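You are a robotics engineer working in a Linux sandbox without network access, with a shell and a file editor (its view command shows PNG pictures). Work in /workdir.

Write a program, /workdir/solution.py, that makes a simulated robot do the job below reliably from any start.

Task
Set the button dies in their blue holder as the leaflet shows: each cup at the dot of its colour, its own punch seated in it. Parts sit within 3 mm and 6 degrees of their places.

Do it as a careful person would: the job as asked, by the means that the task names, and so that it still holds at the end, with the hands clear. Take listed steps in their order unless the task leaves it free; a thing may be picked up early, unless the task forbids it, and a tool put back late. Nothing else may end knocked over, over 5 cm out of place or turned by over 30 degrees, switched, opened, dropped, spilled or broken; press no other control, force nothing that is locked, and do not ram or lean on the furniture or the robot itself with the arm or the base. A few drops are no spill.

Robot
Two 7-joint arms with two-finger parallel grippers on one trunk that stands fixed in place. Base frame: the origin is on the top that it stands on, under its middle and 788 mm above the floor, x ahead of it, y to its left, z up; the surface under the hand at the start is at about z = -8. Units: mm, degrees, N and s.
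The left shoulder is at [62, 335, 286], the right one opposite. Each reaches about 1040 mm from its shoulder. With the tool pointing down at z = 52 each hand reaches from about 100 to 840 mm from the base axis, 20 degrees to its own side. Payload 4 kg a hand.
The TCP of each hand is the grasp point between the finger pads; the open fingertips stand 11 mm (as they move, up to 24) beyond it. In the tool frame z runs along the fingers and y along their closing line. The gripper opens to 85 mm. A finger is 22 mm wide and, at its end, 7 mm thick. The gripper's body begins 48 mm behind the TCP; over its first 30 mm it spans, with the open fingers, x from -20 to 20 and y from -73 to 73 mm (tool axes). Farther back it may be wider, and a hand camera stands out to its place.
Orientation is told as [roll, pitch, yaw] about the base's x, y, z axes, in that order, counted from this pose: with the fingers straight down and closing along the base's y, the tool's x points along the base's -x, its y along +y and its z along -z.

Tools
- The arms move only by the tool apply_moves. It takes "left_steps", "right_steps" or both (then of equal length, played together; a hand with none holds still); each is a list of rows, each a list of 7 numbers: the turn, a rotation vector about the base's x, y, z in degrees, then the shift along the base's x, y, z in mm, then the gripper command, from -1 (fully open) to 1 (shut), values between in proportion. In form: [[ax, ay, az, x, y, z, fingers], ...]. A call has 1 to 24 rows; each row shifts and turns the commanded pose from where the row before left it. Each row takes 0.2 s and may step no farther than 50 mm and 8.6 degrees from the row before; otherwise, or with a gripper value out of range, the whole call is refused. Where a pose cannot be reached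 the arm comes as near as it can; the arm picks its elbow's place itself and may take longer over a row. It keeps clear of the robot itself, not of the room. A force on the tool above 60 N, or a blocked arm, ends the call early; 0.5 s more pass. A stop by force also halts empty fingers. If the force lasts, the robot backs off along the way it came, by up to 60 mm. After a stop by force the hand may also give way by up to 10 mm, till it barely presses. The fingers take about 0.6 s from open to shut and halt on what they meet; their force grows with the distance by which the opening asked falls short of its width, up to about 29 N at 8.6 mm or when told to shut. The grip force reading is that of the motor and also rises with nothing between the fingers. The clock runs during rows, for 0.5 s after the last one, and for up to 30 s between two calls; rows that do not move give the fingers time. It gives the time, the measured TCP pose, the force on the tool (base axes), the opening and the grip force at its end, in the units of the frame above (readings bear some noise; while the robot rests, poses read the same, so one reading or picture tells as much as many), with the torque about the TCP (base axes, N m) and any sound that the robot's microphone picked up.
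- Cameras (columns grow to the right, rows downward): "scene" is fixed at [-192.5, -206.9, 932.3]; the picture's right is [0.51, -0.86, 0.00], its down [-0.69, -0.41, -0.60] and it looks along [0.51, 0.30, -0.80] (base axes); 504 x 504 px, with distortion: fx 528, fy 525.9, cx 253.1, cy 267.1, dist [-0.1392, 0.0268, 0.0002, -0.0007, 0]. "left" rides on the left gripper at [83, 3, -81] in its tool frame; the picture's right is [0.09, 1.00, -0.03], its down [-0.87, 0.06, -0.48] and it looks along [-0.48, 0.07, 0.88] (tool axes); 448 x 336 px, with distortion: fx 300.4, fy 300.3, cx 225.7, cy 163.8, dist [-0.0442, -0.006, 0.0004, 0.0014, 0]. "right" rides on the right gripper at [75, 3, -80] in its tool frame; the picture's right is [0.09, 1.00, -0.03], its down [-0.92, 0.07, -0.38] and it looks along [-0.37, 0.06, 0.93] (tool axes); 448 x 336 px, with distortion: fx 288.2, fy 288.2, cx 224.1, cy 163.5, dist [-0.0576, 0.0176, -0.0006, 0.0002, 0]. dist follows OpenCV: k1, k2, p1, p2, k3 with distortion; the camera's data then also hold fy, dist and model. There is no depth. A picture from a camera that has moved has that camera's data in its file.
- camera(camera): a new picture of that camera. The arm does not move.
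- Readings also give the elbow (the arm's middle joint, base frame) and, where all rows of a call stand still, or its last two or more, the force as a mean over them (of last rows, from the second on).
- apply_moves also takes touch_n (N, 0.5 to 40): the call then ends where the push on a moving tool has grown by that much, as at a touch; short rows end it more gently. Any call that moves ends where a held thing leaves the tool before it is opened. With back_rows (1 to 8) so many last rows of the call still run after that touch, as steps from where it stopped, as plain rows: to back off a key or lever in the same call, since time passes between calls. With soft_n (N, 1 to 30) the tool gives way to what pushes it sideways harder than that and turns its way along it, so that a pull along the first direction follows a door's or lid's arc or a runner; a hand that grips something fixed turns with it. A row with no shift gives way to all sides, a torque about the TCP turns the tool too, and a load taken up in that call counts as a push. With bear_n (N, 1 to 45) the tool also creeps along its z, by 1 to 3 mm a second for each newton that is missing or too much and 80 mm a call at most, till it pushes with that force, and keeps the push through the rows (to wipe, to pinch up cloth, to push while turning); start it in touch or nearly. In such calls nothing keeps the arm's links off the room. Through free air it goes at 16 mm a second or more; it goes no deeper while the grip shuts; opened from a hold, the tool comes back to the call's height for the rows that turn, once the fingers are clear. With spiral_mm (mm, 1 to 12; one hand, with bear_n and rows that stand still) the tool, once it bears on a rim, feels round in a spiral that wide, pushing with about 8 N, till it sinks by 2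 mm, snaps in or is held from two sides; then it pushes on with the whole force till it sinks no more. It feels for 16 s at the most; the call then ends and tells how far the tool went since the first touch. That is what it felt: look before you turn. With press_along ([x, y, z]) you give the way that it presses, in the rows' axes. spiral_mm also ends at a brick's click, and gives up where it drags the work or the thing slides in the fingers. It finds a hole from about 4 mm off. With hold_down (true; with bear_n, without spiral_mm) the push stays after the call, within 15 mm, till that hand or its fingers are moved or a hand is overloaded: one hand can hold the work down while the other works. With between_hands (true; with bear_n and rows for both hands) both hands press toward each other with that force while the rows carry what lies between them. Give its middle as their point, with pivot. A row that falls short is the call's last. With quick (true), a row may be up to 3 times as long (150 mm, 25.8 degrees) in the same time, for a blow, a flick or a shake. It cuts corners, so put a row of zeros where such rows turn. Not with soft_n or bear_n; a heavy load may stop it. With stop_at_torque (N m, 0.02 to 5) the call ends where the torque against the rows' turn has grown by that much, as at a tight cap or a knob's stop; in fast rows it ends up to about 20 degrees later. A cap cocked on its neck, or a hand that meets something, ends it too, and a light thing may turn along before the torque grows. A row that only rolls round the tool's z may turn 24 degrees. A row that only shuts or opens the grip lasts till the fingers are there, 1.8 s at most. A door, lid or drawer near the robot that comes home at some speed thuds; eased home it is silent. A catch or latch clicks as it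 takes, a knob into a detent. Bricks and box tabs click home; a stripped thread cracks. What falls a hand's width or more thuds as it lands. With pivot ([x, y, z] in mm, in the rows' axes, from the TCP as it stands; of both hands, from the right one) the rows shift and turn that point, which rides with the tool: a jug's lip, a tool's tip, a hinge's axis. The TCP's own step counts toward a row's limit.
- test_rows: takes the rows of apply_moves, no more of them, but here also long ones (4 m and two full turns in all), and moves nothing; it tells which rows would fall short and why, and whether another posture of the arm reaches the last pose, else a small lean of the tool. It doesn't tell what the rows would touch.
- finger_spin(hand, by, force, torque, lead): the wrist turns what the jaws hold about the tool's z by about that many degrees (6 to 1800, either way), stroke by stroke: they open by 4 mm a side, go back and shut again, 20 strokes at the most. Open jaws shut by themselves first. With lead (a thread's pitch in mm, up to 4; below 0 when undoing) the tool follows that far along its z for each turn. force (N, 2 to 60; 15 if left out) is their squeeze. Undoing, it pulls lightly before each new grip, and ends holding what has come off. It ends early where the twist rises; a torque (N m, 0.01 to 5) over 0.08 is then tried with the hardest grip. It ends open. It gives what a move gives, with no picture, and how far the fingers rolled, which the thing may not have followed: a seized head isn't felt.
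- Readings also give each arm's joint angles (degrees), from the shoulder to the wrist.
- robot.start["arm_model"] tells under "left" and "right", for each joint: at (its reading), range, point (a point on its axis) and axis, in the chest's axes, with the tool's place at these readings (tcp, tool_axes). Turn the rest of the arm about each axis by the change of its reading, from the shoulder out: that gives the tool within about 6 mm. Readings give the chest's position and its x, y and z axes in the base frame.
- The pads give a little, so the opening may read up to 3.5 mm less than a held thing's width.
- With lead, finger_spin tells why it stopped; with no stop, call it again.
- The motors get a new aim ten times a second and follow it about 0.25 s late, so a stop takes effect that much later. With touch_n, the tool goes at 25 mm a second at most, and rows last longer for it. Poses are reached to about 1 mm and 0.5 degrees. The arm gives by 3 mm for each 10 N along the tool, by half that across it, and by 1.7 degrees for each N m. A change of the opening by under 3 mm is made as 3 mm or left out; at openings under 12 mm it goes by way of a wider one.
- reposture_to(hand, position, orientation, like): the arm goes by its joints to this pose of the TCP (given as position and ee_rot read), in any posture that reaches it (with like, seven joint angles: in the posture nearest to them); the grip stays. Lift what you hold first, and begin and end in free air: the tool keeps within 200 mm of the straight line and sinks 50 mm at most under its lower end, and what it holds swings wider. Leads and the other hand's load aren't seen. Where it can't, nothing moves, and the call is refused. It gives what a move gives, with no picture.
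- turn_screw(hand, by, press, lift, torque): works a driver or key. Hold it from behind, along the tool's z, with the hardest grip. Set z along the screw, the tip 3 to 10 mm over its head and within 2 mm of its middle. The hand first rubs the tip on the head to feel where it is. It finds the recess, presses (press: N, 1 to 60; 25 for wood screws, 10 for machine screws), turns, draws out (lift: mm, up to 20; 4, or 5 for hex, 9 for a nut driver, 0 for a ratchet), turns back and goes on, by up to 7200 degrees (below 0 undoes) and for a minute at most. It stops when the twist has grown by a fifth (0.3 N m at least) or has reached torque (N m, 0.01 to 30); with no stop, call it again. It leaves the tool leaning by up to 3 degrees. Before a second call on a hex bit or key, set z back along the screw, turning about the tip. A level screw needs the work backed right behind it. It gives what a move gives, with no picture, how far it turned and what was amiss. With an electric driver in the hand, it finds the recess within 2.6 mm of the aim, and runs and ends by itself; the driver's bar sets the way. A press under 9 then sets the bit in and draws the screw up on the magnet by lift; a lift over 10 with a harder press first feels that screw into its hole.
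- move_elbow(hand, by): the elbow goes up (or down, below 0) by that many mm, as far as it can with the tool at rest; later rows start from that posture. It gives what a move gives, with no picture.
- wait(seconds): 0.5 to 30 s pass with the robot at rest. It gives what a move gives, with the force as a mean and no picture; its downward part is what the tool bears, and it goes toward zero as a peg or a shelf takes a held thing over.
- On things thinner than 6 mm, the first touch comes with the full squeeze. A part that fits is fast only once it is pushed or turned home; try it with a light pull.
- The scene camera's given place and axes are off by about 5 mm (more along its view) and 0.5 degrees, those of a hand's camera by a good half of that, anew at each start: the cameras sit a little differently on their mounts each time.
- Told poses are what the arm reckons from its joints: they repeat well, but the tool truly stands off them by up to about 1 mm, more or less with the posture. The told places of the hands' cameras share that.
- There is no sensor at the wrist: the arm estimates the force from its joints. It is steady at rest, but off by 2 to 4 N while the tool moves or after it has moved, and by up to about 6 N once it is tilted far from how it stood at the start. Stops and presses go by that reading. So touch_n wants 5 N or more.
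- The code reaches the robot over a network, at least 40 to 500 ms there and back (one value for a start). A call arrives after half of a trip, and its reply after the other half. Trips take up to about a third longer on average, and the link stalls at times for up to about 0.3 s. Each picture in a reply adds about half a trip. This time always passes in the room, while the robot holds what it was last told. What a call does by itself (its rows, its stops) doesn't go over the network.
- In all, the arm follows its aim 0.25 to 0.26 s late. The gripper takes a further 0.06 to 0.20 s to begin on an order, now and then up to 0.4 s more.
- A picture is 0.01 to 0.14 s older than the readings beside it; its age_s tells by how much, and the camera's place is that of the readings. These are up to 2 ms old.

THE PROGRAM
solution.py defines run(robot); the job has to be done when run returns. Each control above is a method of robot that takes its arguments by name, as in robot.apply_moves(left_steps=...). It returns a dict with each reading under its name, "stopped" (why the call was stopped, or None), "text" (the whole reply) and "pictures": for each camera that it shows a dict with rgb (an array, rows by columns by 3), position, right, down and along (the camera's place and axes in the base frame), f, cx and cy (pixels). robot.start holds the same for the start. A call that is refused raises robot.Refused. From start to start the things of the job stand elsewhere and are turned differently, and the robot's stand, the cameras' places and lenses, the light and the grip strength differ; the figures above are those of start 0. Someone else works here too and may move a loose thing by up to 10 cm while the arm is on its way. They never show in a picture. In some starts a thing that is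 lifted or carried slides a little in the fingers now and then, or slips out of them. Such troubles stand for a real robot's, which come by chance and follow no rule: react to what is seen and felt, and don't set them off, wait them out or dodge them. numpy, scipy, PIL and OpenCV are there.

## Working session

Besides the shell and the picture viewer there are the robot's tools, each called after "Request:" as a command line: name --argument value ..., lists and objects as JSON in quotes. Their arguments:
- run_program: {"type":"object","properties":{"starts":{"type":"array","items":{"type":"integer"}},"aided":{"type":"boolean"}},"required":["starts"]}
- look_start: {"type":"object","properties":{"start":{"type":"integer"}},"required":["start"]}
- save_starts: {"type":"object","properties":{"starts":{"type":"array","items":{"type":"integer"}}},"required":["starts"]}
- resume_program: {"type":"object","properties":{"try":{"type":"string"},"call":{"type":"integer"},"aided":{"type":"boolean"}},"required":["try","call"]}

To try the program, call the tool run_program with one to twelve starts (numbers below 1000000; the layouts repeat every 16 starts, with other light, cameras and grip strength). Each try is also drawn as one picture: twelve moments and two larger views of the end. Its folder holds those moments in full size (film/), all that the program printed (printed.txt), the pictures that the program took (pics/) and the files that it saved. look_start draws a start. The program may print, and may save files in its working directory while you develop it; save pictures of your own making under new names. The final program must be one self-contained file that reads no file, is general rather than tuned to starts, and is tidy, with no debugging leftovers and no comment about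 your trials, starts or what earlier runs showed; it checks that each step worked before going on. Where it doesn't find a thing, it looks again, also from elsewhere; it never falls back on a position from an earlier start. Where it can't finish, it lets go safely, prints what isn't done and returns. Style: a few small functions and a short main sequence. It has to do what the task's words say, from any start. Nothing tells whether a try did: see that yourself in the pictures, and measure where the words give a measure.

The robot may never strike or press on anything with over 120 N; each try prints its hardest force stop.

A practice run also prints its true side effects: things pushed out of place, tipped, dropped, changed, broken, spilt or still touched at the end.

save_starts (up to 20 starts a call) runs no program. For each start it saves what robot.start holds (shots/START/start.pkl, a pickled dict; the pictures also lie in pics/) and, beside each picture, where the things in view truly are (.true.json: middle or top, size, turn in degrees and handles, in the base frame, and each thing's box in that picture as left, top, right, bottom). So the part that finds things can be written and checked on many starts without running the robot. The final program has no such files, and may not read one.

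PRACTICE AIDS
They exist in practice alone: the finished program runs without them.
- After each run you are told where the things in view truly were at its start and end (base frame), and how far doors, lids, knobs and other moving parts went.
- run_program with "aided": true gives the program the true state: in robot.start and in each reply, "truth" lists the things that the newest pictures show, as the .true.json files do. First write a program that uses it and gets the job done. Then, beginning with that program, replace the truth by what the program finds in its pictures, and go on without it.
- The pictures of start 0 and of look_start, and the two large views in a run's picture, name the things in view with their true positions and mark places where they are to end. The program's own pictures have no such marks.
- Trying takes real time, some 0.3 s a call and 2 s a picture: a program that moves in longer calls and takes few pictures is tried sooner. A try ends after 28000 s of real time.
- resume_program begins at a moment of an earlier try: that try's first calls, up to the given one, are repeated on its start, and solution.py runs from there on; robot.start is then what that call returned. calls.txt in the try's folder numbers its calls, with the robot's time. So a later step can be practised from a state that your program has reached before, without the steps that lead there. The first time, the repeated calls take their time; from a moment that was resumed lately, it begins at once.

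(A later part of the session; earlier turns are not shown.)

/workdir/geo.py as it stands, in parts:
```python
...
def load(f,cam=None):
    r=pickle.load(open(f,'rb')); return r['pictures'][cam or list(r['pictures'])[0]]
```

Request:
run_program --starts '[18,19,20,21,25,26,27,28]' --aided true

```text
start 18: the program ran to its end; ended at 269 s after 185 calls; force stops 0; side effects: none; picture: runs/007_start18/film.png
truly, at the start (base frame, mm): red cup die middle [324.0, 276.0, 36.0], turned -99.0 degrees; red punch die middle [154.0, -171.0, 35.0], turned 19.0 degrees; yellow cup die middle [193.0, 224.0, 36.0], turned 135.0 degrees; yellow punch die middle [231.0, -190.0, 35.0], turned 117.0 degrees; green cup die middle [204.0, 294.0, 36.0], turned -122.0 degrees; green punch die middle [183.0, -214.0, 35.0], turned 5.0 degrees; blue cup die middle [259.0, 250.0, 36.0], turned -26.0 degrees; blue punch die middle [248.0, -264.0, 35.0], turned -157.0 degrees; black cup die middle [312.0, 201.0, 36.0], turned -99.0 degrees; black punch die middle [105.0, -232.0, 35.0], turned -89.0 degrees; die set leaflet middle [463.0, 97.0, 124.0], turned -99.0 degrees; iron heat dial middle [440.0, 404.0, 70.0], turned to 0.0 degrees (shut 0.0, open 270.0); starch bottle trigger middle [507.0, -187.0, 171.0], turned to -0.0 degrees (shut 0.0, open 20.0); iron middle [425.0, 406.0, 67.0], turned -9.0 degrees; die holder middle [230.0, 21.0, 28.0], turned -99.0 degrees; sewing box right lid middle [599.0, 688.0, 95.0], turned to -0.0 degrees (shut 0.0, open 115.0)
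truly, at the end (base frame, mm): red cup die middle [251.0, 126.0, 41.0], turned -99.0 degrees; red punch die middle [214.0, -51.0, 51.0], turned 98.0 degrees; yellow cup die middle [244.0, 78.0, 41.0], turned 135.0 degrees; yellow punch die middle [244.0, 78.0, 70.0], turned 117.0 degrees; green cup die middle [235.0, 27.0, 41.0], turned -121.0 degrees; green punch die middle [235.0, 27.0, 70.0], turned 4.0 degrees; blue cup die middle [227.0, -26.0, 41.0], turned -24.0 degrees; blue punch die middle [227.0, -26.0, 70.0], turned -157.0 degrees; black cup die middle [219.0, -83.0, 41.0], turned -98.0 degrees; black punch die middle [219.0, -83.0, 70.0], turned 137.0 degrees; presser foot lever middle [257.0, -593.0, 177.0], turned to 48.0 degrees (shut 0.0, open 50.0); sewing machine needle bar middle [238.0, -641.0, 151.0], slid to 0.0 (shut 0.0, open 24.0); iron heat dial middle [440.0, 404.0, 70.0], turned to 0.0 degrees (shut 0.0, open 270.0); bobbin winder spindle middle [404.0, -476.0, 35.0], turned to -0.0 degrees (shut 0.0, open 360.0); bobbin winder start key middle [369.0, -440.0, 33.0], slid to -0.0 (shut 0.0, open 2.0); sewing machine middle [247.0, -760.0, 151.0], turned -99.0 degrees
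truly, parts that move: iron heat dial turns from 0 (shut) to 270 (open) degrees: 0 at the start, 0 to 0 on the way, 0 at the end; starch bottle trigger turns from 0 (shut) to 20 (open) degrees: -0 at the start, -0 to -0 on the way, -0 at the end; sewing box right lid turns from 0 (shut) to 115 (open) degrees: -0 at the start, -0 to -0 on the way, -0 at the end; presser foot lever turns from 0 (shut) to 50 (open) degrees: 48 at the start, 48 to 48 on the way, 48 at the end; sewing machine needle bar slides from 0 (shut) to 24 (open) mm: 0 at the start, 0 to 0 on the way, 0 at the end; bobbin winder spindle turns from 0 (shut) to 360 (open) degrees: -0 at the start, -0 to -0 on the way, -0 at the end; bobbin winder start key slides from 0 (shut) to 2 (open) mm: -0 at the start, -0 to -0 on the way, -0 at the end

start 19: the program ran to its end; ended at 303 s after 178 calls; force stops 0; side effects: none; picture: runs/007_start19/film.png
truly, at the start (base frame, mm): red cup die middle [315.0, 353.0, 34.0], turned -50.0 degrees; red punch die middle [367.0, -95.0, 34.0], turned 83.0 degrees; yellow cup die middle [201.0, 272.0, 34.0], turned -85.0 degrees; yellow punch die middle [214.0, -109.0, 34.0], turned 17.0 degrees; green cup die middle [195.0, 343.0, 34.0], turned 83.0 degrees; green punch die middle [308.0, -148.0, 34.0], turned -107.0 degrees; blue cup die middle [259.0, 313.0, 34.0], turned 55.0 degrees; blue punch die middle [356.0, -185.0, 34.0], turned 164.0 degrees; black cup die middle [322.0, 279.0, 34.0], turned -85.0 degrees; black punch die middle [230.0, -184.0, 34.0], turned -4.0 degrees; iron heat dial middle [398.0, 507.0, 69.0], turned to 0.0 degrees (shut 0.0, open 270.0); die set leaflet middle [493.0, 214.0, 123.0], turned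 -85.0 degrees; iron plug middle [665.0, 590.0, 100.0], turned -85.0 degrees; sewing box right lid middle [486.0, 821.0, 95.0], turned to -0.0 degrees (shut 0.0, open 115.0); iron middle [383.0, 505.0, 66.0], turned 5.0 degrees; iron cord middle [592.0, 562.0, 12.0]
truly, at the end (base frame, mm): red cup die middle [279.0, 192.0, 40.0], turned -50.0 degrees; red punch die middle [279.0, 192.0, 68.0], turned 83.0 degrees; yellow cup die middle [284.0, 142.0, 40.0], turned -86.0 degrees; yellow punch die middle [283.0, 142.0, 68.0], turned 17.0 degrees; green cup die middle [288.0, 91.0, 40.0], turned 112.0 degrees; green punch die middle [288.0, 91.0, 68.0], turned -107.0 degrees; blue cup die middle [293.0, 39.0, 40.0], turned 56.0 degrees; blue punch die middle [292.0, 39.0, 68.0], turned 164.0 degrees; black cup die middle [297.0, -17.0, 40.0], turned -85.0 degrees; black punch die middle [297.0, -17.0, 68.0], turned -4.0 degrees; sewing machine start key middle [428.0, -552.0, 168.0], slid to -0.0 (shut 0.0, open 2.0); presser foot lever middle [455.0, -505.0, 176.0], turned to 48.0 degrees (shut 0.0, open 50.0); sewing machine needle bar middle [448.0, -556.0, 150.0], slid to 0.0 (shut 0.0, open 24.0); iron heat dial middle [398.0, 507.0, 69.0], turned to 0.0 degrees (shut 0.0, open 270.0); sewing machine presser foot middle [461.0, -557.0, 67.0], slid to -0.0 (shut 0.0, open 5.0); sewing machine middle [485.0, -670.0, 150.0], turned -85.0 degrees
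truly, parts that move: iron heat dial turns from 0 (shut) to 270 (open) degrees: 0 at the start, 0 to 0 on the way, 0 at the end; sewing box right lid turns from 0 (shut) to 115 (open) degrees: -0 at the start, -0 to -0 on the way, -0 at the end; presser foot lever turns from 0 (shut) to 50 (open) degrees: 48 at the start, 48 to 48 on the way, 48 at the end; sewing machine presser foot slides from 0 (shut) to 5 (open) mm: -0 at the start, -0 to -0 on the way, -0 at the end; sewing machine stitch dial turns from 0 (shut) to 120 (open) degrees: 0 at the start, 0 to 0 on the way, 0 at the end; sewing machine start key slides from 0 (shut) to 2 (open) mm: -0 at the start, -0 to -0 on the way, -0 at the end; sewing machine needle bar slides from 0 (shut) to 24 (open) mm: 0 at the start, 0 to 0 on the way, 0 at the end

start 20: the program ran to its end; ended at 279 s after 181 calls; force stops 0; side effects: none; picture: runs/007_start20/film.png
truly, at the start (base frame, mm): red cup die middle [323.0, 345.0, 40.0], turned -139.0 degrees; red punch die middle [259.0, -106.0, 39.0], turned 58.0 degrees; yellow cup die middle [211.0, 262.0, 40.0], turned 111.0 degrees; yellow punch die middle [373.0, -84.0, 39.0], turned 31.0 degrees; green cup die middle [268.0, 304.0, 40.0], turned -13.0 degrees; green punch die middle [379.0, -154.0, 39.0], turned 153.0 degrees; blue cup die middle [203.0, 333.0, 40.0], turned -16.0 degrees; blue punch die middle [323.0, -156.0, 39.0], turned -22.0 degrees; black cup die middle [331.0, 271.0, 40.0], turned -54.0 degrees; black punch die middle [258.0, -207.0, 39.0], turned 6.0 degrees; starch bottle trigger middle [602.0, -26.0, 175.0], turned to -0.0 degrees (shut 0.0, open 20.0); die holder middle [297.0, 77.0, 32.0], turned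 -84.0 degrees; green work board middle [292.0, 76.0, 16.0], turned -84.0 degrees; iron heat dial middle [403.0, 500.0, 74.0], turned to 0.0 degrees (shut 0.0, open 270.0); die set leaflet middle [504.0, 209.0, 128.0], turned -84.0 degrees; starch bottle middle [628.0, -42.0, 108.0], turned -31.0 degrees
truly, at the end (base frame, mm): red cup die middle [290.0, 183.0, 45.0], turned -138.0 degrees; red punch die middle [290.0, 183.0, 74.0], turned 58.0 degrees; yellow cup die middle [295.0, 134.0, 45.0], turned 107.0 degrees; yellow punch die middle [295.0, 134.0, 74.0], turned 32.0 degrees; green cup die middle [301.0, 83.0, 45.0], turned -11.0 degrees; green punch die middle [301.0, 84.0, 74.0], turned 152.0 degrees; blue cup die middle [307.0, 30.0, 45.0], turned -31.0 degrees; blue punch die middle [307.0, 30.0, 74.0], turned -22.0 degrees; black cup die middle [312.0, -26.0, 45.0], turned -53.0 degrees; black punch die middle [312.0, -26.0, 74.0], turned 7.0 degrees; sewing machine start key middle [452.0, -558.0, 173.0], slid to -0.0 (shut 0.0, open 2.0); presser foot lever middle [479.0, -511.0, 181.0], turned to 48.0 degrees (shut 0.0, open 50.0); sewing machine needle bar middle [472.0, -562.0, 155.0], slid to 0.0 (shut 0.0, open 24.0); iron heat dial middle [403.0, 500.0, 74.0], turned to 0.0 degrees (shut 0.0, open 270.0); sewing machine presser foot middle [486.0, -562.0, 72.0], slid to -0.0 (shut 0.0, open 5.0); sewing machine middle [511.0, -675.0, 155.0], turned -84.0 degrees
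truly, parts that move: starch bottle trigger turns from 0 (shut) to 20 (open) degrees: -0 at the start, -0 to -0 on the way, -0 at the end; iron heat dial turns from 0 (shut) to 270 (open) degrees: 0 at the start, 0 to 0 on the way, 0 at the end; sewing box right lid turns from 0 (shut) to 115 (open) degrees: -0 at the start, -0 to -0 on the way, -0 at the end; sewing machine start key slides from 0 (shut) to 2 (open) mm: -0 at the start, -0 to -0 on the way, -0 at the end; presser foot lever turns from 0 (shut) to 50 (open) degrees: 48 at the start, 48 to 48 on the way, 48 at the end; sewing machine needle bar slides from 0 (shut) to 24 (open) mm: 0 at the start, 0 to 0 on the way, 0 at the end; sewing machine presser foot slides from 0 (shut) to 5 (open) mm: -0 at the start, -0 to -0 on the way, -0 at the end

start 21: the program ran to its end; ended at 299 s after 191 calls; force stops 0; side effects: none; picture: runs/007_start21/film.png
truly, at the start (base frame, mm): red cup die middle [294.0, 306.0, 41.0], turned -82.0 degrees; red punch die middle [367.0, -132.0, 41.0], turned -4.0 degrees; yellow cup die middle [188.0, 222.0, 41.0], turned 128.0 degrees; yellow punch die middle [257.0, -147.0, 41.0], turned 50.0 degrees; green cup die middle [178.0, 290.0, 41.0], turned 128.0 degrees; green punch die middle [359.0, -193.0, 41.0], turned 135.0 degrees; blue cup die middle [242.0, 264.0, 41.0], turned 50.0 degrees; blue punch die middle [316.0, -175.0, 41.0], turned -30.0 degrees; black cup die middle [304.0, 234.0, 41.0], turned -82.0 degrees; black punch die middle [239.0, -229.0, 41.0], turned -9.0 degrees; iron heat dial middle [350.0, 468.0, 77.0], turned to 0.0 degrees (shut 0.0, open 270.0); iron plug middle [612.0, 565.0, 108.0], turned -82.0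 degrees; starch bottle trigger middle [625.0, -64.0, 179.0], turned to -0.0 degrees (shut 0.0, open 20.0); die holder middle [277.0, 44.0, 34.0], turned -82.0 degrees; iron middle [335.0, 466.0, 74.0], turned 8.0 degrees; die set leaflet middle [460.0, 181.0, 131.0], turned -82.0 degrees
truly, at the end (base frame, mm): red cup die middle [267.0, 148.0, 47.0], turned -82.0 degrees; red punch die middle [267.0, 148.0, 74.0], turned -3.0 degrees; yellow cup die middle [274.0, 100.0, 47.0], turned 128.0 degrees; yellow punch die middle [274.0, 100.0, 74.0], turned 50.0 degrees; green cup die middle [281.0, 50.0, 47.0], turned -157.0 degrees; green punch die middle [281.0, 50.0, 74.0], turned 120.0 degrees; blue cup die middle [288.0, -1.0, 47.0], turned 50.0 degrees; blue punch die middle [288.0, -1.0, 74.0], turned -30.0 degrees; black cup die middle [295.0, -55.0, 47.0], turned -82.0 degrees; black punch die middle [295.0, -55.0, 74.0], turned -9.0 degrees; presser foot lever middle [459.0, -540.0, 184.0], turned to 48.0 degrees (shut 0.0, open 50.0); sewing machine start key middle [434.0, -588.0, 176.0], slid to -0.0 (shut 0.0, open 2.0); sewing machine needle bar middle [454.0, -590.0, 158.0], slid to 0.0 (shut 0.0, open 24.0); iron heat dial middle [350.0, 468.0, 77.0], turned to 0.0 degrees (shut 0.0, open 270.0); sewing machine presser foot middle [467.0, -590.0, 75.0], slid to -0.0 (shut 0.0, open 5.0); sewing machine middle [497.0, -702.0, 158.0], turned -82.0 degrees
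truly, parts that move: iron heat dial turns from 0 (shut) to 270 (open) degrees: 0 at the start, 0 to 0 on the way, 0 at the end; starch bottle trigger turns from 0 (shut) to 20 (open) degrees: -0 at the start, -0 to -0 on the way, -0 at the end; sewing box right lid turns from 0 (shut) to 115 (open) degrees: -0 at the start, -0 to -0 on the way, -0 at the end; bobbin winder start key slides from 0 (shut) to 2 (open) mm: -0 at the start, -0 to -0 on the way, -0 at the end; presser foot lever turns from 0 (shut) to 50 (open) degrees: 48 at the start, 48 to 48 on the way, 48 at the end; sewing machine start key slides from 0 (shut) to 2 (open) mm: -0 at the start, -0 to -0 on the way, -0 at the end; sewing machine needle bar slides from 0 (shut) to 24 (open) mm: 0 at the start, 0 to 0 on the way, 0 at the end; sewing machine presser foot slides from 0 (shut) to 5 (open) mm: -0 at the start, -0 to -0 on the way, -0 at the end

start 25: the program ran to its end; ended at 311 s after 179 calls; force stops 0; side effects: none; picture: runs/007_start25/film.png
truly, at the start (base frame, mm): red cup die middle [332.0, 276.0, 38.0], turned -97.0 degrees; red punch die middle [183.0, -149.0, 37.0], turned -165.0 degrees; yellow cup die middle [208.0, 222.0, 38.0], turned -43.0 degrees; yellow punch die middle [264.0, -150.0, 37.0], turned -21.0 degrees; green cup die middle [216.0, 290.0, 38.0], turned -97.0 degrees; green punch die middle [214.0, -179.0, 37.0], turned -140.0 degrees; blue cup die middle [271.0, 249.0, 38.0], turned -164.0 degrees; blue punch die middle [296.0, -224.0, 37.0], turned 122.0 degrees; black cup die middle [323.0, 204.0, 38.0], turned -97.0 degrees; black punch die middle [149.0, -230.0, 37.0], turned -144.0 degrees; starch bottle trigger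 middle [527.0, -162.0, 175.0], turned to -0.0 degrees (shut 0.0, open 20.0); die set leaflet middle [460.0, 112.0, 127.0], turned -97.0 degrees; sewing box right lid middle [579.0, 707.0, 99.0], turned to -0.0 degrees (shut 0.0, open 115.0); iron heat dial middle [428.0, 419.0, 73.0], turned to 0.0 degrees (shut 0.0, open 270.0); die holder middle [249.0, 27.0, 30.0], turned -97.0 degrees; coat button middle [314.0, 638.0, 1.0], turned -109.0 degrees
truly, at the end (base frame, mm): red cup die middle [266.0, 129.0, 43.0], turned -97.0 degrees; red punch die middle [266.0, 129.0, 71.0], turned 180.0 degrees; yellow cup die middle [260.0, 82.0, 43.0], turned -43.0 degrees; yellow punch die middle [260.0, 82.0, 71.0], turned -21.0 degrees; green cup die middle [254.0, 33.0, 43.0], turned -97.0 degrees; green punch die middle [254.0, 33.0, 71.0], turned -140.0 degrees; blue cup die middle [248.0, -19.0, 43.0], turned -164.0 degrees; blue punch die middle [248.0, -20.0, 71.0], turned 122.0 degrees; black cup die middle [242.0, -74.0, 43.0], turned -96.0 degrees; black punch die middle [242.0, -74.0, 71.0], turned 126.0 degrees; presser foot lever middle [275.0, -584.0, 181.0], turned to 48.0 degrees (shut 0.0, open 50.0); sewing machine needle bar middle [257.0, -632.0, 154.0], slid to 0.0 (shut 0.0, open 24.0); iron heat dial middle [428.0, 419.0, 73.0], turned to 0.0 degrees (shut 0.0, open 270.0); sewing machine middle [270.0, -751.0, 154.0], turned -97.0 degrees; bobbin winder spindle middle [418.0, -462.0, 38.0], turned to -0.0 degrees (shut 0.0, open 360.0); bobbin winder start key middle [382.0, -427.0, 37.0], slid to -0.0 (shut 0.0, open 2.0)
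truly, parts that move: starch bottle trigger turns from 0 (shut) to 20 (open) degrees: -0 at the start, -0 to -0 on the way, -0 at the end; sewing box right lid turns from 0 (shut) to 115 (open) degrees: -0 at the start, -0 to -0 on the way, -0 at the end; iron heat dial turns from 0 (shut) to 270 (open) degrees: 0 at the start, 0 to 0 on the way, 0 at the end; bobbin winder spindle turns from 0 (shut) to 360 (open) degrees: -0 at the start, -0 to -0 on the way, -0 at the end; bobbin winder start key slides from 0 (shut) to 2 (open) mm: -0 at the start, -0 to -0 on the way, -0 at the end; presser foot lever turns from 0 (shut) to 50 (open) degrees: 48 at the start, 48 to 48 on the way, 48 at the end; sewing machine needle bar slides from 0 (shut) to 24 (open) mm: 0 at the start, 0 to 0 on the way, 0 at the end

start 26: the program ran to its end; ended at 261 s after 179 calls; force stops 0; side effects: none; picture: runs/007_start26/film.png
truly, at the start (base frame, mm): red cup die middle [433.0, 227.0, 32.0], turned 47.0 degrees; red punch die middle [239.0, -173.0, 33.0], turned 104.0 degrees; yellow cup die middle [287.0, 198.0, 33.0], turned -100.0 degrees; yellow punch die middle [354.0, -184.0, 33.0], turned -38.0 degrees; green cup die middle [351.0, 221.0, 33.0], turned 3.0 degrees; green punch die middle [280.0, -227.0, 33.0], turned -24.0 degrees; blue cup die middle [299.0, 264.0, 33.0], turned -64.0 degrees; blue punch die middle [340.0, -237.0, 33.0], turned -168.0 degrees; black cup die middle [400.0, 175.0, 33.0], turned -100.0 degrees; black punch die middle [198.0, -233.0, 33.0], turned -6.0 degrees; die set leaflet middle [534.0, 80.0, 124.0], turned -100.0 degrees; die holder middle [319.0, 5.0, 26.0], turned -100.0 degrees; green work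 board middle [314.0, 6.0, 11.0], turned -100.0 degrees; button dish middle [400.0, 630.0, 4.0], turned 170.0 degrees; coat button middle [418.0, 642.0, -2.0], turned -113.0 degrees; coat button middle [413.0, 612.0, -2.0], turned -112.0 degrees
truly, at the end (base frame, mm): red cup die middle [342.0, 102.0, 39.0], turned 47.0 degrees; red punch die middle [342.0, 101.0, 66.0], turned 104.0 degrees; yellow cup die middle [334.0, 55.0, 39.0], turned -100.0 degrees; yellow punch die middle [334.0, 55.0, 66.0], turned -38.0 degrees; green cup die middle [326.0, 7.0, 39.0], turned 1.0 degrees; green punch die middle [325.0, 7.0, 66.0], turned -25.0 degrees; blue cup die middle [317.0, -43.0, 39.0], turned -64.0 degrees; blue punch die middle [317.0, -42.0, 66.0], turned -168.0 degrees; black cup die middle [307.0, -95.0, 39.0], turned -99.0 degrees; black punch die middle [307.0, -96.0, 66.0], turned -5.0 degrees; presser foot lever middle [316.0, -607.0, 177.0], turned to 48.0 degrees (shut 0.0, open 50.0); sewing machine start key middle [278.0, -646.0, 169.0], slid to -0.0 (shut 0.0, open 2.0); sewing machine needle bar middle [296.0, -654.0, 151.0], slid to 0.0 (shut 0.0, open 24.0); sewing machine presser bar middle [319.0, -660.0, 108.0], slid to 12.0 (shut 0.0, open 12.0); sewing machine presser foot middle [309.0, -658.0, 67.0], slid to -0.0 (shut 0.0, open 5.0); thread spool middle [333.0, -510.0, 17.0], turned -104.0 degrees
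truly, parts that move: iron heat dial turns from 0 (shut) to 270 (open) degrees: 0 at the start, 0 to 0 on the way, 0 at the end; presser foot lever turns from 0 (shut) to 50 (open) degrees: 48 at the start, 48 to 48 on the way, 48 at the end; sewing machine needle bar slides from 0 (shut) to 24 (open) mm: 0 at the start, 0 to 0 on the way, 0 at the end; sewing machine presser bar slides from 0 (shut) to 12 (open) mm: 12 at the start, 12 to 12 on the way, 12 at the end; sewing machine presser foot slides from 0 (shut) to 5 (open) mm: -0 at the start, -0 to -0 on the way, -0 at the end; sewing machine start key slides from 0 (shut) to 2 (open) mm: -0 at the start, -0 to -0 on the way, -0 at the end

start 27: the program ran to its end; ended at 345 s after 179 calls; force stops 0; side effects: none; picture: runs/007_start27/film.png
truly, at the start (base frame, mm): red cup die middle [324.0, 291.0, 43.0], turned 117.0 degrees; red punch die middle [197.0, -127.0, 42.0], turned -16.0 degrees; yellow cup die middle [202.0, 229.0, 43.0], turned -19.0 degrees; yellow punch die middle [304.0, -174.0, 42.0], turned 120.0 degrees; green cup die middle [223.0, 272.0, 41.0], turned -44.0 degrees; green punch die middle [300.0, -236.0, 42.0], turned 180.0 degrees; blue cup die middle [264.0, 260.0, 43.0], turned 160.0 degrees; blue punch die middle [247.0, -186.0, 42.0], turned -123.0 degrees; black cup die middle [320.0, 218.0, 43.0], turned -160.0 degrees; black punch die middle [155.0, -232.0, 42.0], turned -86.0 degrees; iron heat dial middle [410.0, 437.0, 78.0], turned to 0.0 degrees (shut 0.0, open 270.0); starch bottle trigger middle [559.0, -119.0, 179.0], turned to -0.0 degrees (shut 0.0, open 20.0); die set leaflet middle [463.0, 134.0, 132.0], turned -93.0 degrees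; die holder middle [256.0, 35.0, 35.0], turned -93.0 degrees; iron middle [395.0, 438.0, 75.0], turned -3.0 degrees; starch bottle middle [538.0, -141.0, 111.0], turned -135.0 degrees
truly, at the end (base frame, mm): red cup die middle [265.0, 132.0, 48.0], turned 118.0 degrees; red punch die middle [265.0, 132.0, 76.0], turned -16.0 degrees; yellow cup die middle [262.0, 84.0, 48.0], turned -15.0 degrees; yellow punch die middle [263.0, 84.0, 76.0], turned 120.0 degrees; green cup die middle [259.0, 34.0, 48.0], turned -41.0 degrees; green punch die middle [260.0, 34.0, 76.0], turned -180.0 degrees; blue cup die middle [256.0, -19.0, 48.0], turned 117.0 degrees; blue punch die middle [256.0, -19.0, 76.0], turned -123.0 degrees; black cup die middle [253.0, -74.0, 48.0], turned -160.0 degrees; black punch die middle [253.0, -74.0, 76.0], turned -101.0 degrees; presser foot lever middle [320.0, -573.0, 185.0], turned to 48.0 degrees (shut 0.0, open 50.0); sewing machine needle bar middle [306.0, -622.0, 159.0], slid to 0.0 (shut 0.0, open 24.0); iron heat dial middle [410.0, 437.0, 78.0], turned to 0.0 degrees (shut 0.0, open 270.0); sewing machine middle [326.0, -740.0, 159.0], turned -93.0 degrees; thread spool middle [269.0, -455.0, 25.0], turned -84.0 degrees; bobbin winder spindle middle [456.0, -442.0, 43.0], turned to -0.0 degrees (shut 0.0, open 360.0)
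truly, parts that move: iron heat dial turns from 0 (shut) to 270 (open) degrees: 0 at the start, 0 to 0 on the way, 0 at the end; starch bottle trigger turns from 0 (shut) to 20 (open) degrees: -0 at the start, -0 to -0 on the way, -0 at the end; sewing box right lid turns from 0 (shut) to 115 (open) degrees: -0 at the start, -0 to -0 on the way, -0 at the end; presser foot lever turns from 0 (shut) to 50 (open) degrees: 48 at the start, 48 to 48 on the way, 48 at the end; sewing machine needle bar slides from 0 (shut) to 24 (open) mm: 0 at the start, 0 to 0 on the way, 0 at the end; bobbin winder spindle turns from 0 (shut) to 360 (open) degrees: -0 at the start, -0 to -0 on the way, -0 at the end

start 28: the program ran to its end; ended at 291 s after 192 calls; force stops 0; side effects: none; picture: runs/007_start28/film.png
truly, at the start (base frame, mm): red cup die middle [181.0, 267.0, 33.0], turned -159.0 degrees; red punch die middle [323.0, -113.0, 34.0], turned -156.0 degrees; yellow cup die middle [340.0, 301.0, 33.0], turned 45.0 degrees; yellow punch die middle [224.0, -108.0, 34.0], turned -157.0 degrees; green cup die middle [199.0, 316.0, 34.0], turned -159.0 degrees; green punch die middle [274.0, -157.0, 34.0], turned 166.0 degrees; blue cup die middle [258.0, 282.0, 34.0], turned 38.0 degrees; blue punch die middle [313.0, -183.0, 34.0], turned 178.0 degrees; black cup die middle [315.0, 244.0, 34.0], turned -65.0 degrees; black punch die middle [219.0, -178.0, 34.0], turned 150.0 degrees; starch bottle trigger middle [570.0, -94.0, 172.0], turned to -0.0 degrees (shut 0.0, open 20.0); die set leaflet middle [463.0, 173.0, 124.0], turned -90.0 degrees; die holder middle [264.0, 62.0, 27.0], turned -90.0 degrees; green work board middle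 [259.0, 62.0, 12.0], turned -90.0 degrees; iron heat dial middle [392.0, 473.0, 71.0], turned to 0.0 degrees (shut 0.0, open 270.0); starch bottle middle [576.0, -124.0, 104.0], turned -78.0 degrees
truly, at the end (base frame, mm): red cup die middle [268.0, 164.0, 40.0], turned -100.0 degrees; red punch die middle [269.0, 164.0, 67.0], turned -156.0 degrees; yellow cup die middle [268.0, 117.0, 40.0], turned 45.0 degrees; yellow punch die middle [268.0, 117.0, 67.0], turned -157.0 degrees; green cup die middle [268.0, 68.0, 40.0], turned -130.0 degrees; green punch die middle [268.0, 68.0, 67.0], turned 166.0 degrees; blue cup die middle [269.0, 16.0, 40.0], turned 38.0 degrees; blue punch die middle [269.0, 16.0, 67.0], turned 178.0 degrees; black cup die middle [269.0, -37.0, 40.0], turned -65.0 degrees; black punch die middle [270.0, -38.0, 67.0], turned 149.0 degrees; presser foot lever middle [367.0, -541.0, 178.0], turned to 48.0 degrees (shut 0.0, open 50.0); sewing machine start key middle [336.0, -586.0, 170.0], slid to -0.0 (shut 0.0, open 2.0); sewing machine needle bar middle [356.0, -591.0, 151.0], slid to 0.0 (shut 0.0, open 24.0); iron heat dial middle [392.0, 473.0, 71.0], turned to 0.0 degrees (shut 0.0, open 270.0); sewing machine middle [384.0, -707.0, 152.0], turned -90.0 degrees; sewing machine stitch dial middle [301.0, -843.0, 147.0], turned to 0.0 degrees (shut 0.0, open 120.0)
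truly, parts that move: starch bottle trigger turns from 0 (shut) to 20 (open) degrees: -0 at the start, -0 to -0 on the way, -0 at the end; iron heat dial turns from 0 (shut) to 270 (open) degrees: 0 at the start, 0 to 0 on the way, 0 at the end; sewing box right lid turns from 0 (shut) to 115 (open) degrees: -0 at the start, -0 to -0 on the way, -0 at the end; presser foot lever turns from 0 (shut) to 50 (open) degrees: 48 at the start, 48 to 48 on the way, 48 at the end; sewing machine start key slides from 0 (shut) to 2 (open) mm: -0 at the start, -0 to -0 on the way, -0 at the end; sewing machine needle bar slides from 0 (shut) to 24 (open) mm: 0 at the start, 0 to 0 on the way, 0 at the end; sewing machine stitch dial turns from 0 (shut) to 120 (open) degrees: 0 at the start, 0 to 0 on the way, 0 at the end
```

```bash
cd /workdir; for D in runs/007_start*; do echo == $D $(grep -c SPIRAL $D/out.txt) spirals; grep -E "MOVED|LOST|LYING|TRUE (lost)" $D/out.txt | cut -c1-120 | sed 's/clock.*//' ; echo rel: $(grep "TRUE hover" $D/out.txt | sed 's/.*rel \(\[[^]]*\]\) tilt \([0-9]*\).*/\1t\2/'); grep -o "out of reach.*" $D/out.txt | cut -c45-160 | head -3; grep "^test" $D/out.txt | grep -v "every row" | cut -c1-130 | head -3; grep "^spiral" $D/out.txt | sed 's/.*hand): //' | sort | uniq -c | cut -c1-150; done; python3 -c "
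import pickle,glob,numpy as np
for f in sorted(glob.glob('runs/00[67]*/log.pkl')):
    L=pickle.load(open(f,'rb'));o=[]
    for e in (L[0],L[-1]):
        p=e['pic'];o+=[(e['rot'].T@(p['position']-e['pos'])).round(0),(e['rot'].T@p['along']).round(2),p['f']]
    print(f[5:17],*o)
"
```

```text
== runs/007_start18 2 spirals
LOST red punch 
  TRUE lost red punch [215.0, -51.0, 51.0] rel [-39.5 -12.3 -76.4] tilt 90 was [154.0, -171.0, 35.0]
  TRUE lost red punch [215.0, -51.0, 51.0] rel [  31.2  -28.8 -123. ] tilt 90 was [215.0, -51.0, 51.0]
LYING {'name': 'red punch die', 'centre': [215.0, -51.0, 51.0], 'size': [24.0, 24.0, 39.0], 'yaw': 98.0, 'tilt': 90, 'fo
rel: [ -0.4 -0.2 -24.4]t0 [ -0.3 -0.5 -23.3]t0 [ 0.8 -0.5 -25. ]t0 [ -0.1 -0.3 -24.8]t0 [ 0. 0.5 -23.6]t0 [ -1.8 0.5 -29.1]t0 [ 1.1 0.4 -29.6]t0 [ 0.3 0.1 -29.4]t0 [ -0.6 -0.4 -28.9]t0
      2 it sank and bears again, or is held from two sides; the commanded pose is now the measured one 
== runs/007_start19 1 spirals
rel: [ 2.3 1. -25.7]t0 [ 0.9 1.3 -24.8]t0 [ -1.1 0.5 -21.4]t0 [ 0.2 0.3 -24.9]t0 [ 1.5 -0. -24.9]t0 [ -0.6 -0.1 -29.6]t0 [ -1.4 -0.6 -30.3]t0 [ 0.9 -0.5 -30.4]t0 [ 0.7 -0.6 -30. ]t0 [ 0.1 -0.4 -30.2]t0
      1 it sank and bears again, or is held from two sides; the commanded pose is now the measured one 
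== runs/007_start20 4 spirals
rel: [ 0.3 0.4 -24.1]t0 [ -0.1 -0.1 -21.1]t0 [ -0. -0.2 -24.1]t0 [ -0.6 -0.4 -23.4]t0 [ -0.8 0.6 -23.8]t0 [ 0.6 0.3 -29.9]t0 [ -0.2 -0. -29.4]t1 [ 1.8 0.1 -29.2]t1 [ -0.7 -0.1 -29.6]t0 [ -0.4 -0.6 -28.9]t0
      2 it sank and bears again, or is held from two sides; the commanded pose is now the measured one 
      1 spiral r t 102.8 p [300.3, 83.0, 69.5] [0.5, 0.3, -81.8] F [-0.7, 1.6, 7.4] o 30.4 64.6 J [64, 39, 7, 99, -6, 41, 44]  
      1 spiral r t 136.9 p [295.1, 132.1, 72.9] [0.4, 2.8, -84.6] F [9.0, 9.0, 6.4] o 26.2 64.2 J [65, 41, 4, 92, -6, 43, 38]  
== runs/007_start21 1 spirals
LOST yellow punch 
  TRUE lost yellow punch [276.0, -123.0, 41.0] rel [ 20.6 -23.  -92. ] tilt 0 was [257.0, -147.0, 41.0]
  TRUE lost yellow punch [276.0, -123.0, 41.0] rel [  36.9   10.9 -139.2] tilt 0 was [276.0, -123.0, 41.0]
rel: [ -0. -0.5 -24.2]t0 [ -0.8 -0.6 -25.4]t0 [ -0.8 -0. -25.3]t0 [ -0.2 -0.8 -25.3]t0 [ 0.2 -0.5 -24. ]t0 [ -1.8 0.4 -29.1]t1 [ -1.1 -0.4 -28.8]t0 [ -0.2 0. -31.8]t0 [ 0.2 -0.6 -30.5]t0 [ -0.7 -0.3 -31.1]t0
      1 it sank and bears again, or is held from two sides; the commanded pose is now the measured one 
== runs/007_start25 2 spirals
rel: [ 0.2 -0.2 -25.1]t0 [ -0.5 0.4 -24.3]t0 [ -0.5 -0.3 -25.5]t0 [ 0.2 -0.1 -24.1]t0 [ 0.4 0.2 -24.7]t0 [ 2. -1.3 -28.2]t0 [ -0.3 -0.2 -30.1]t0 [ 0.6 -0.2 -30.4]t0 [ -0.7 -0.5 -29.5]t0 [ -0.2 -1.3 -30.2]t0
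      2 it sank and bears again, or is held from two sides; the commanded pose is now the measured one 
== runs/007_start26 2 spirals
MOVED blue cup die [315.0, -40.0, 39.0] [316.0, -42.0, 39.0]
MOVED black cup die [306.0, -93.0, 39.0] [307.0, -95.0, 39.0]
MOVED die holder [319.0, 5.0, 26.0] [320.0, 3.0, 26.0]
rel: [ 1.4 0.5 -23.8]t0 [ -0.5 -0.6 -24.3]t0 [ 0.3 0.3 -24.9]t0 [ 0.1 -0.5 -23.2]t0 [ -0.2 0.1 -25. ]t1 [ -0.1 0.3 -27.2]t0 [ -0.7 0.6 -29. ]t1 [ -0.2 -0.4 -28.7]t0 [ -0. 0.4 -29.1]t0 [ 1. 0.1 -28.9]t0
      1 it sank and bears again, or is held from two sides; the commanded pose is now the measured one 
      1 spiral r t 99.5 p [324.1, 6.6, 63.9] [1.5, 1.6, -100.9] F [9.2, 6.4, 5.5] o 28.9 65.8 J [60, 34, 11, 111, -10, 32, 37]  
== runs/007_start27 2 spirals
MOVED die holder [256.0, 35.0, 35.0] [260.0, 30.0, 35.0]
MOVED blue cup die [263.0, -17.0, 48.0] [256.0, -19.0, 48.0]
MOVED black cup die [261.0, -72.0, 48.0] [253.0, -74.0, 48.0]
MOVED die holder [260.0, 30.0, 35.0] [254.0, 28.0, 35.0]
rel: [ 0.2 -0.4 -25.7]t0 [ 0.2 -0.2 -24.1]t0 [ -1. -0.4 -26.4]t2 [ 0.7 0.5 -24.2]t0 [ -0.1 0.3 -23.7]t0 [ 0.4 0.2 -31.3]t0 [ -0.6 0.8 -31.9]t0 [ -0.7 0.4 -29.2]t0 [ -0.3 0.4 -30.1]t0 [ 1.8 0.9 -31.3]t0
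      1 spiral r t 135.7 p [259.4, 33.4, 74.4] [0.0, -0.6, -92.3] F [-4.1, -9.7, 11.8] o 29.7 81.7 J [64, 33, 4, 110, -3, 36, 29]  
      1 spiral r t 70.2 p [260.8, -72.7, 72.6] [-0.2, 0.6, -92.0] F [-5.3, 7.4, 7.4] o 38.8 79.8 J [55, 26, 5, 127, -6, 26, 43]  
== runs/007_start28 2 spirals
LOST yellow punch 
  TRUE lost yellow punch [193.0, -32.0, 34.0] rel [ 76.1  31.6 -92. ] tilt 0 was [224.0, -108.0, 34.0]
  TRUE lost yellow punch [193.0, -32.0, 34.0] rel [ -24.2   88.6 -149.5] tilt 0 was [193.0, -32.0, 34.0]
rel: [ 1.6 0.2 -24.1]t0 [ 0.2 -0. -24.8]t0 [ -1. -0.3 -24.5]t0 [ -0.3 -0.2 -24.2]t0 [ 1.6 -0.6 -26.2]t2 [ -0. 0.3 -29.5]t0 [ 0.5 -0.3 -29.1]t1 [ -1.2 -0.3 -29.5]t0 [ 0.1 -0.7 -28.8]t0 [ -0.3 0.3 -28.4]t0
      2 it sank and bears again, or is held from two sides; the commanded pose is now the measured one 
006_start2/l [-79.   3.  81.] [ 0.47 -0.01 -0.88] 324.9 [-83.   2.  86.] [ 0.45 -0.01 -0.89] 291.8
006_start8/l [-83.  -4.  83.] [ 0.5   0.05 -0.86] 261.9 [-77.   2.  86.] [ 0.44  0.   -0.9 ] 283.1
007_start18/ [-74.  -4.  80.] [ 0.46  0.07 -0.88] 274.6 [-80.  -4.  87.] [ 0.48  0.05 -0.87] 293.0
007_start19/ [-76.  -5.  85.] [ 0.42  0.03 -0.91] 312.5 [-78.   3.  83.] [ 0.42 -0.06 -0.9 ] 259.3
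007_start20/ [-77.   0.  80.] [ 0.36 -0.04 -0.93] 310.6 [-78.   2.  87.] [ 0.41 -0.05 -0.91] 283.4
007_start21/ [-84.   1.  85.] [ 0.39  0.04 -0.92] 256.1 [-83.   2.  81.] [ 0.47 -0.04 -0.88] 307.7
007_start25/ [-83.   2.  85.] [ 0.42 -0.02 -0.91] 296.3 [-79.   1.  84.] [ 0.47 -0.03 -0.88] 272.4
007_start26/ [-80.   2.  83.] [ 0.45  0.01 -0.89] 298.4 [-78.  -2.  82.] [ 0.48  0.06 -0.88] 303.9
007_start27/ [-75.   2.  80.] [ 0.46 -0.02 -0.89] 321.9 [-80.   6.  84.] [ 0.45 -0.02 -0.89] 317.0
007_start28/ [-83.   3.  83.] [ 0.39 -0.05 -0.92] 249.9 [-80.  -2.  82.] [ 0.44  0.06 -0.89] 306.2
```

```bash
cd /workdir; grep -h -B2 -A1 "^spiral" runs/007_start*/out.txt | grep -E "^(SHORT|TOUCH|spiral|SPIRAL)" | sed -E 's/^SHORT.* t ([0-9.]*) .*F (\[[^]]*\]).*/t \1 F\2/; s/^spiral . t ([0-9.]*) .*F (\[[^]]*\]) o.*\] ?(.{0,4}).*/t \1 F\2 \3/' | paste - - - - | tr -s ' \t' ' '; grep -h -B1 TOUCH runs/007_start2[67]/out.txt | sed -E 's/^(SHORT|go).*F (\[[^]]*\]).*/\1 \2/' | grep -v "^--" | paste - - | awk '{$5="";print}' | head -12
```

```text
t 60.1 F[-2.4, 0.8, -0.2] TOUCH blue cup [-0.1 0.3 14.8] t 63.8 F[-0.5, 0.5, 1.1] stop SPIRAL blue cup [-0.9 1. 0.1]
t 83.1 F[-0.4, -0.8, -0.7] TOUCH green cup [ 0.1 0.4 14.3] t 91.3 F[0.4, 0.9, 0.6] stop SPIRAL green cup [-0.9 -0.6 0.4]
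t 119.9 F[-1.1, -1.4, 0.7] TOUCH yellow cup [ 0.4 0.9 15.7] t 126.1 F[0.2, -0.6, 1.1] stop SPIRAL yellow cup [-1.4 -0.3 0.1]
t 63.8 F[0.1, -0.1, 1.0] TOUCH blue cup [-1.5 0.1 15.7] t 68.0 F[0.4, 0.7, -0.2] stop SPIRAL blue cup [ 0.1 0.5 -0. ]
t 84.8 F[1.2, 0.0, 0.3] TOUCH green cup [-0.2 0.5 14.1] t 102.8 F[-0.7, 1.6, 7.4] SPIRAL green cup [-1. 0. 0.3]
t 119.8 F[2.0, 0.1, 0.7] TOUCH yellow cup [-0.2 -0.3 3.5] t 136.9 F[9.0, 9.0, 6.4] SPIRAL yellow cup [-0.9 -2.1 4.1]
t 152.9 F[0.5, 1.0, 0.1] TOUCH red cup [ 0.5 0.3 14.4] t 156.6 F[0.7, 0.0, 0.4] stop SPIRAL red cup [-0.3 -0. 0.8]
t 88.5 F[0.7, -0.7, 1.6] TOUCH green cup [ 1. -1.7 15.9] t 92.4 F[0.2, -0.9, 1.1] stop SPIRAL green cup [0.2 0.7 0.4]
t 49.1 F[0.3, 0.4, 0.1] TOUCH black cup [-0.6 0.1 15.4] t 56.2 F[-0.5, 1.6, 0.8] stop SPIRAL black cup [0.4 0.5 0.7]
t 100.9 F[-1.4, 0.6, 0.7] TOUCH green cup [ 0.2 -0.2 14.8] t 110.3 F[-1.1, 1.8, 0.0] stop SPIRAL green cup [-0.9 -0.4 0.6]
t 39.8 F[-2.3, 1.4, 2.3] TOUCH black cup [-1.6 1.8 14.4] t 44.3 F[-1.1, -0.1, 1.7] stop SPIRAL black cup [ 0.7 0.5 -0. ]
t 81.3 F[-2.6, 0.3, 1.0] TOUCH green cup [-1. 0.8 14.7] t 99.5 F[9.2, 6.4, 5.5] SPIRAL green cup [ 0.2 -3.6 0.3]
t 51.5 F[-0.9, -1.1, 1.0] TOUCH black cup [-1.4 -0.5 15.9] t 70.2 F[-5.3, 7.4, 7.4] SPIRAL black cup [ 6.4 -5.5 0.5]
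t 117.2 F[-0.9, -1.2, -1.0] TOUCH green cup [-0.2 -0.1 16.3] t 135.7 F[-4.1, -9.7, 11.8] SPIRAL green cup [-7.3 -2.3 1.1]
t 44.9 F[0.4, -1.1, 0.8] TOUCH black cup [ 2. 1.2 14.7] t 50.2 F[-0.3, 0.6, 1.6] stop SPIRAL black cup [-0.4 -0.4 -0.9]
t 220.7 F[-0.7, 0.2, 2.5] TOUCH yellow punch [ 1.2 -0.2 7.8] t 225.8 F[-0.4, 0.5, 2.1] stop SPIRAL yellow punch [-0.4 -2.3 -0.7]
SHORT [-2.3, 1.4, 2.3]  black cup [-1.6 1.8 14.4]
SHORT [-0.4, -1.0, 2.8]  blue cup [ 0.2 -0.5 -0.2]
SHORT [-2.6, 0.3, 1.0]  green cup [-1. 0.8 14.7]
SHORT [-1.6, 0.0, 1.6]  yellow cup [-0.2 0.3 -0.3]
SHORT [-2.8, -0.6, 1.0]  red cup [-0.3 -0.2 0.7]
SHORT [-1.3, -0.4, -1.3]  red punch [-0.5 -0.9 -0.3]
SHORT [-3.4, 0.0, -0.9]  yellow punch [ 0. -0.6 -0.5]
SHORT [-1.3, 0.0, 0.0]  green punch [-0.2 -0.9 -0.2]
SHORT [-0.7, -0.8, -2.3]  blue punch [ 0.4 0.3 -0.3]
go [-2.4, 2.1, 1.5]  black punch [ 0.2 -0.2 -0.6]
SHORT [-0.9, -1.1, 1.0]  black cup [-1.4 -0.5 15.9]
SHORT [-1.5, -0.7, 2.8]  blue cup [-0.3 -0. -0.3]
```

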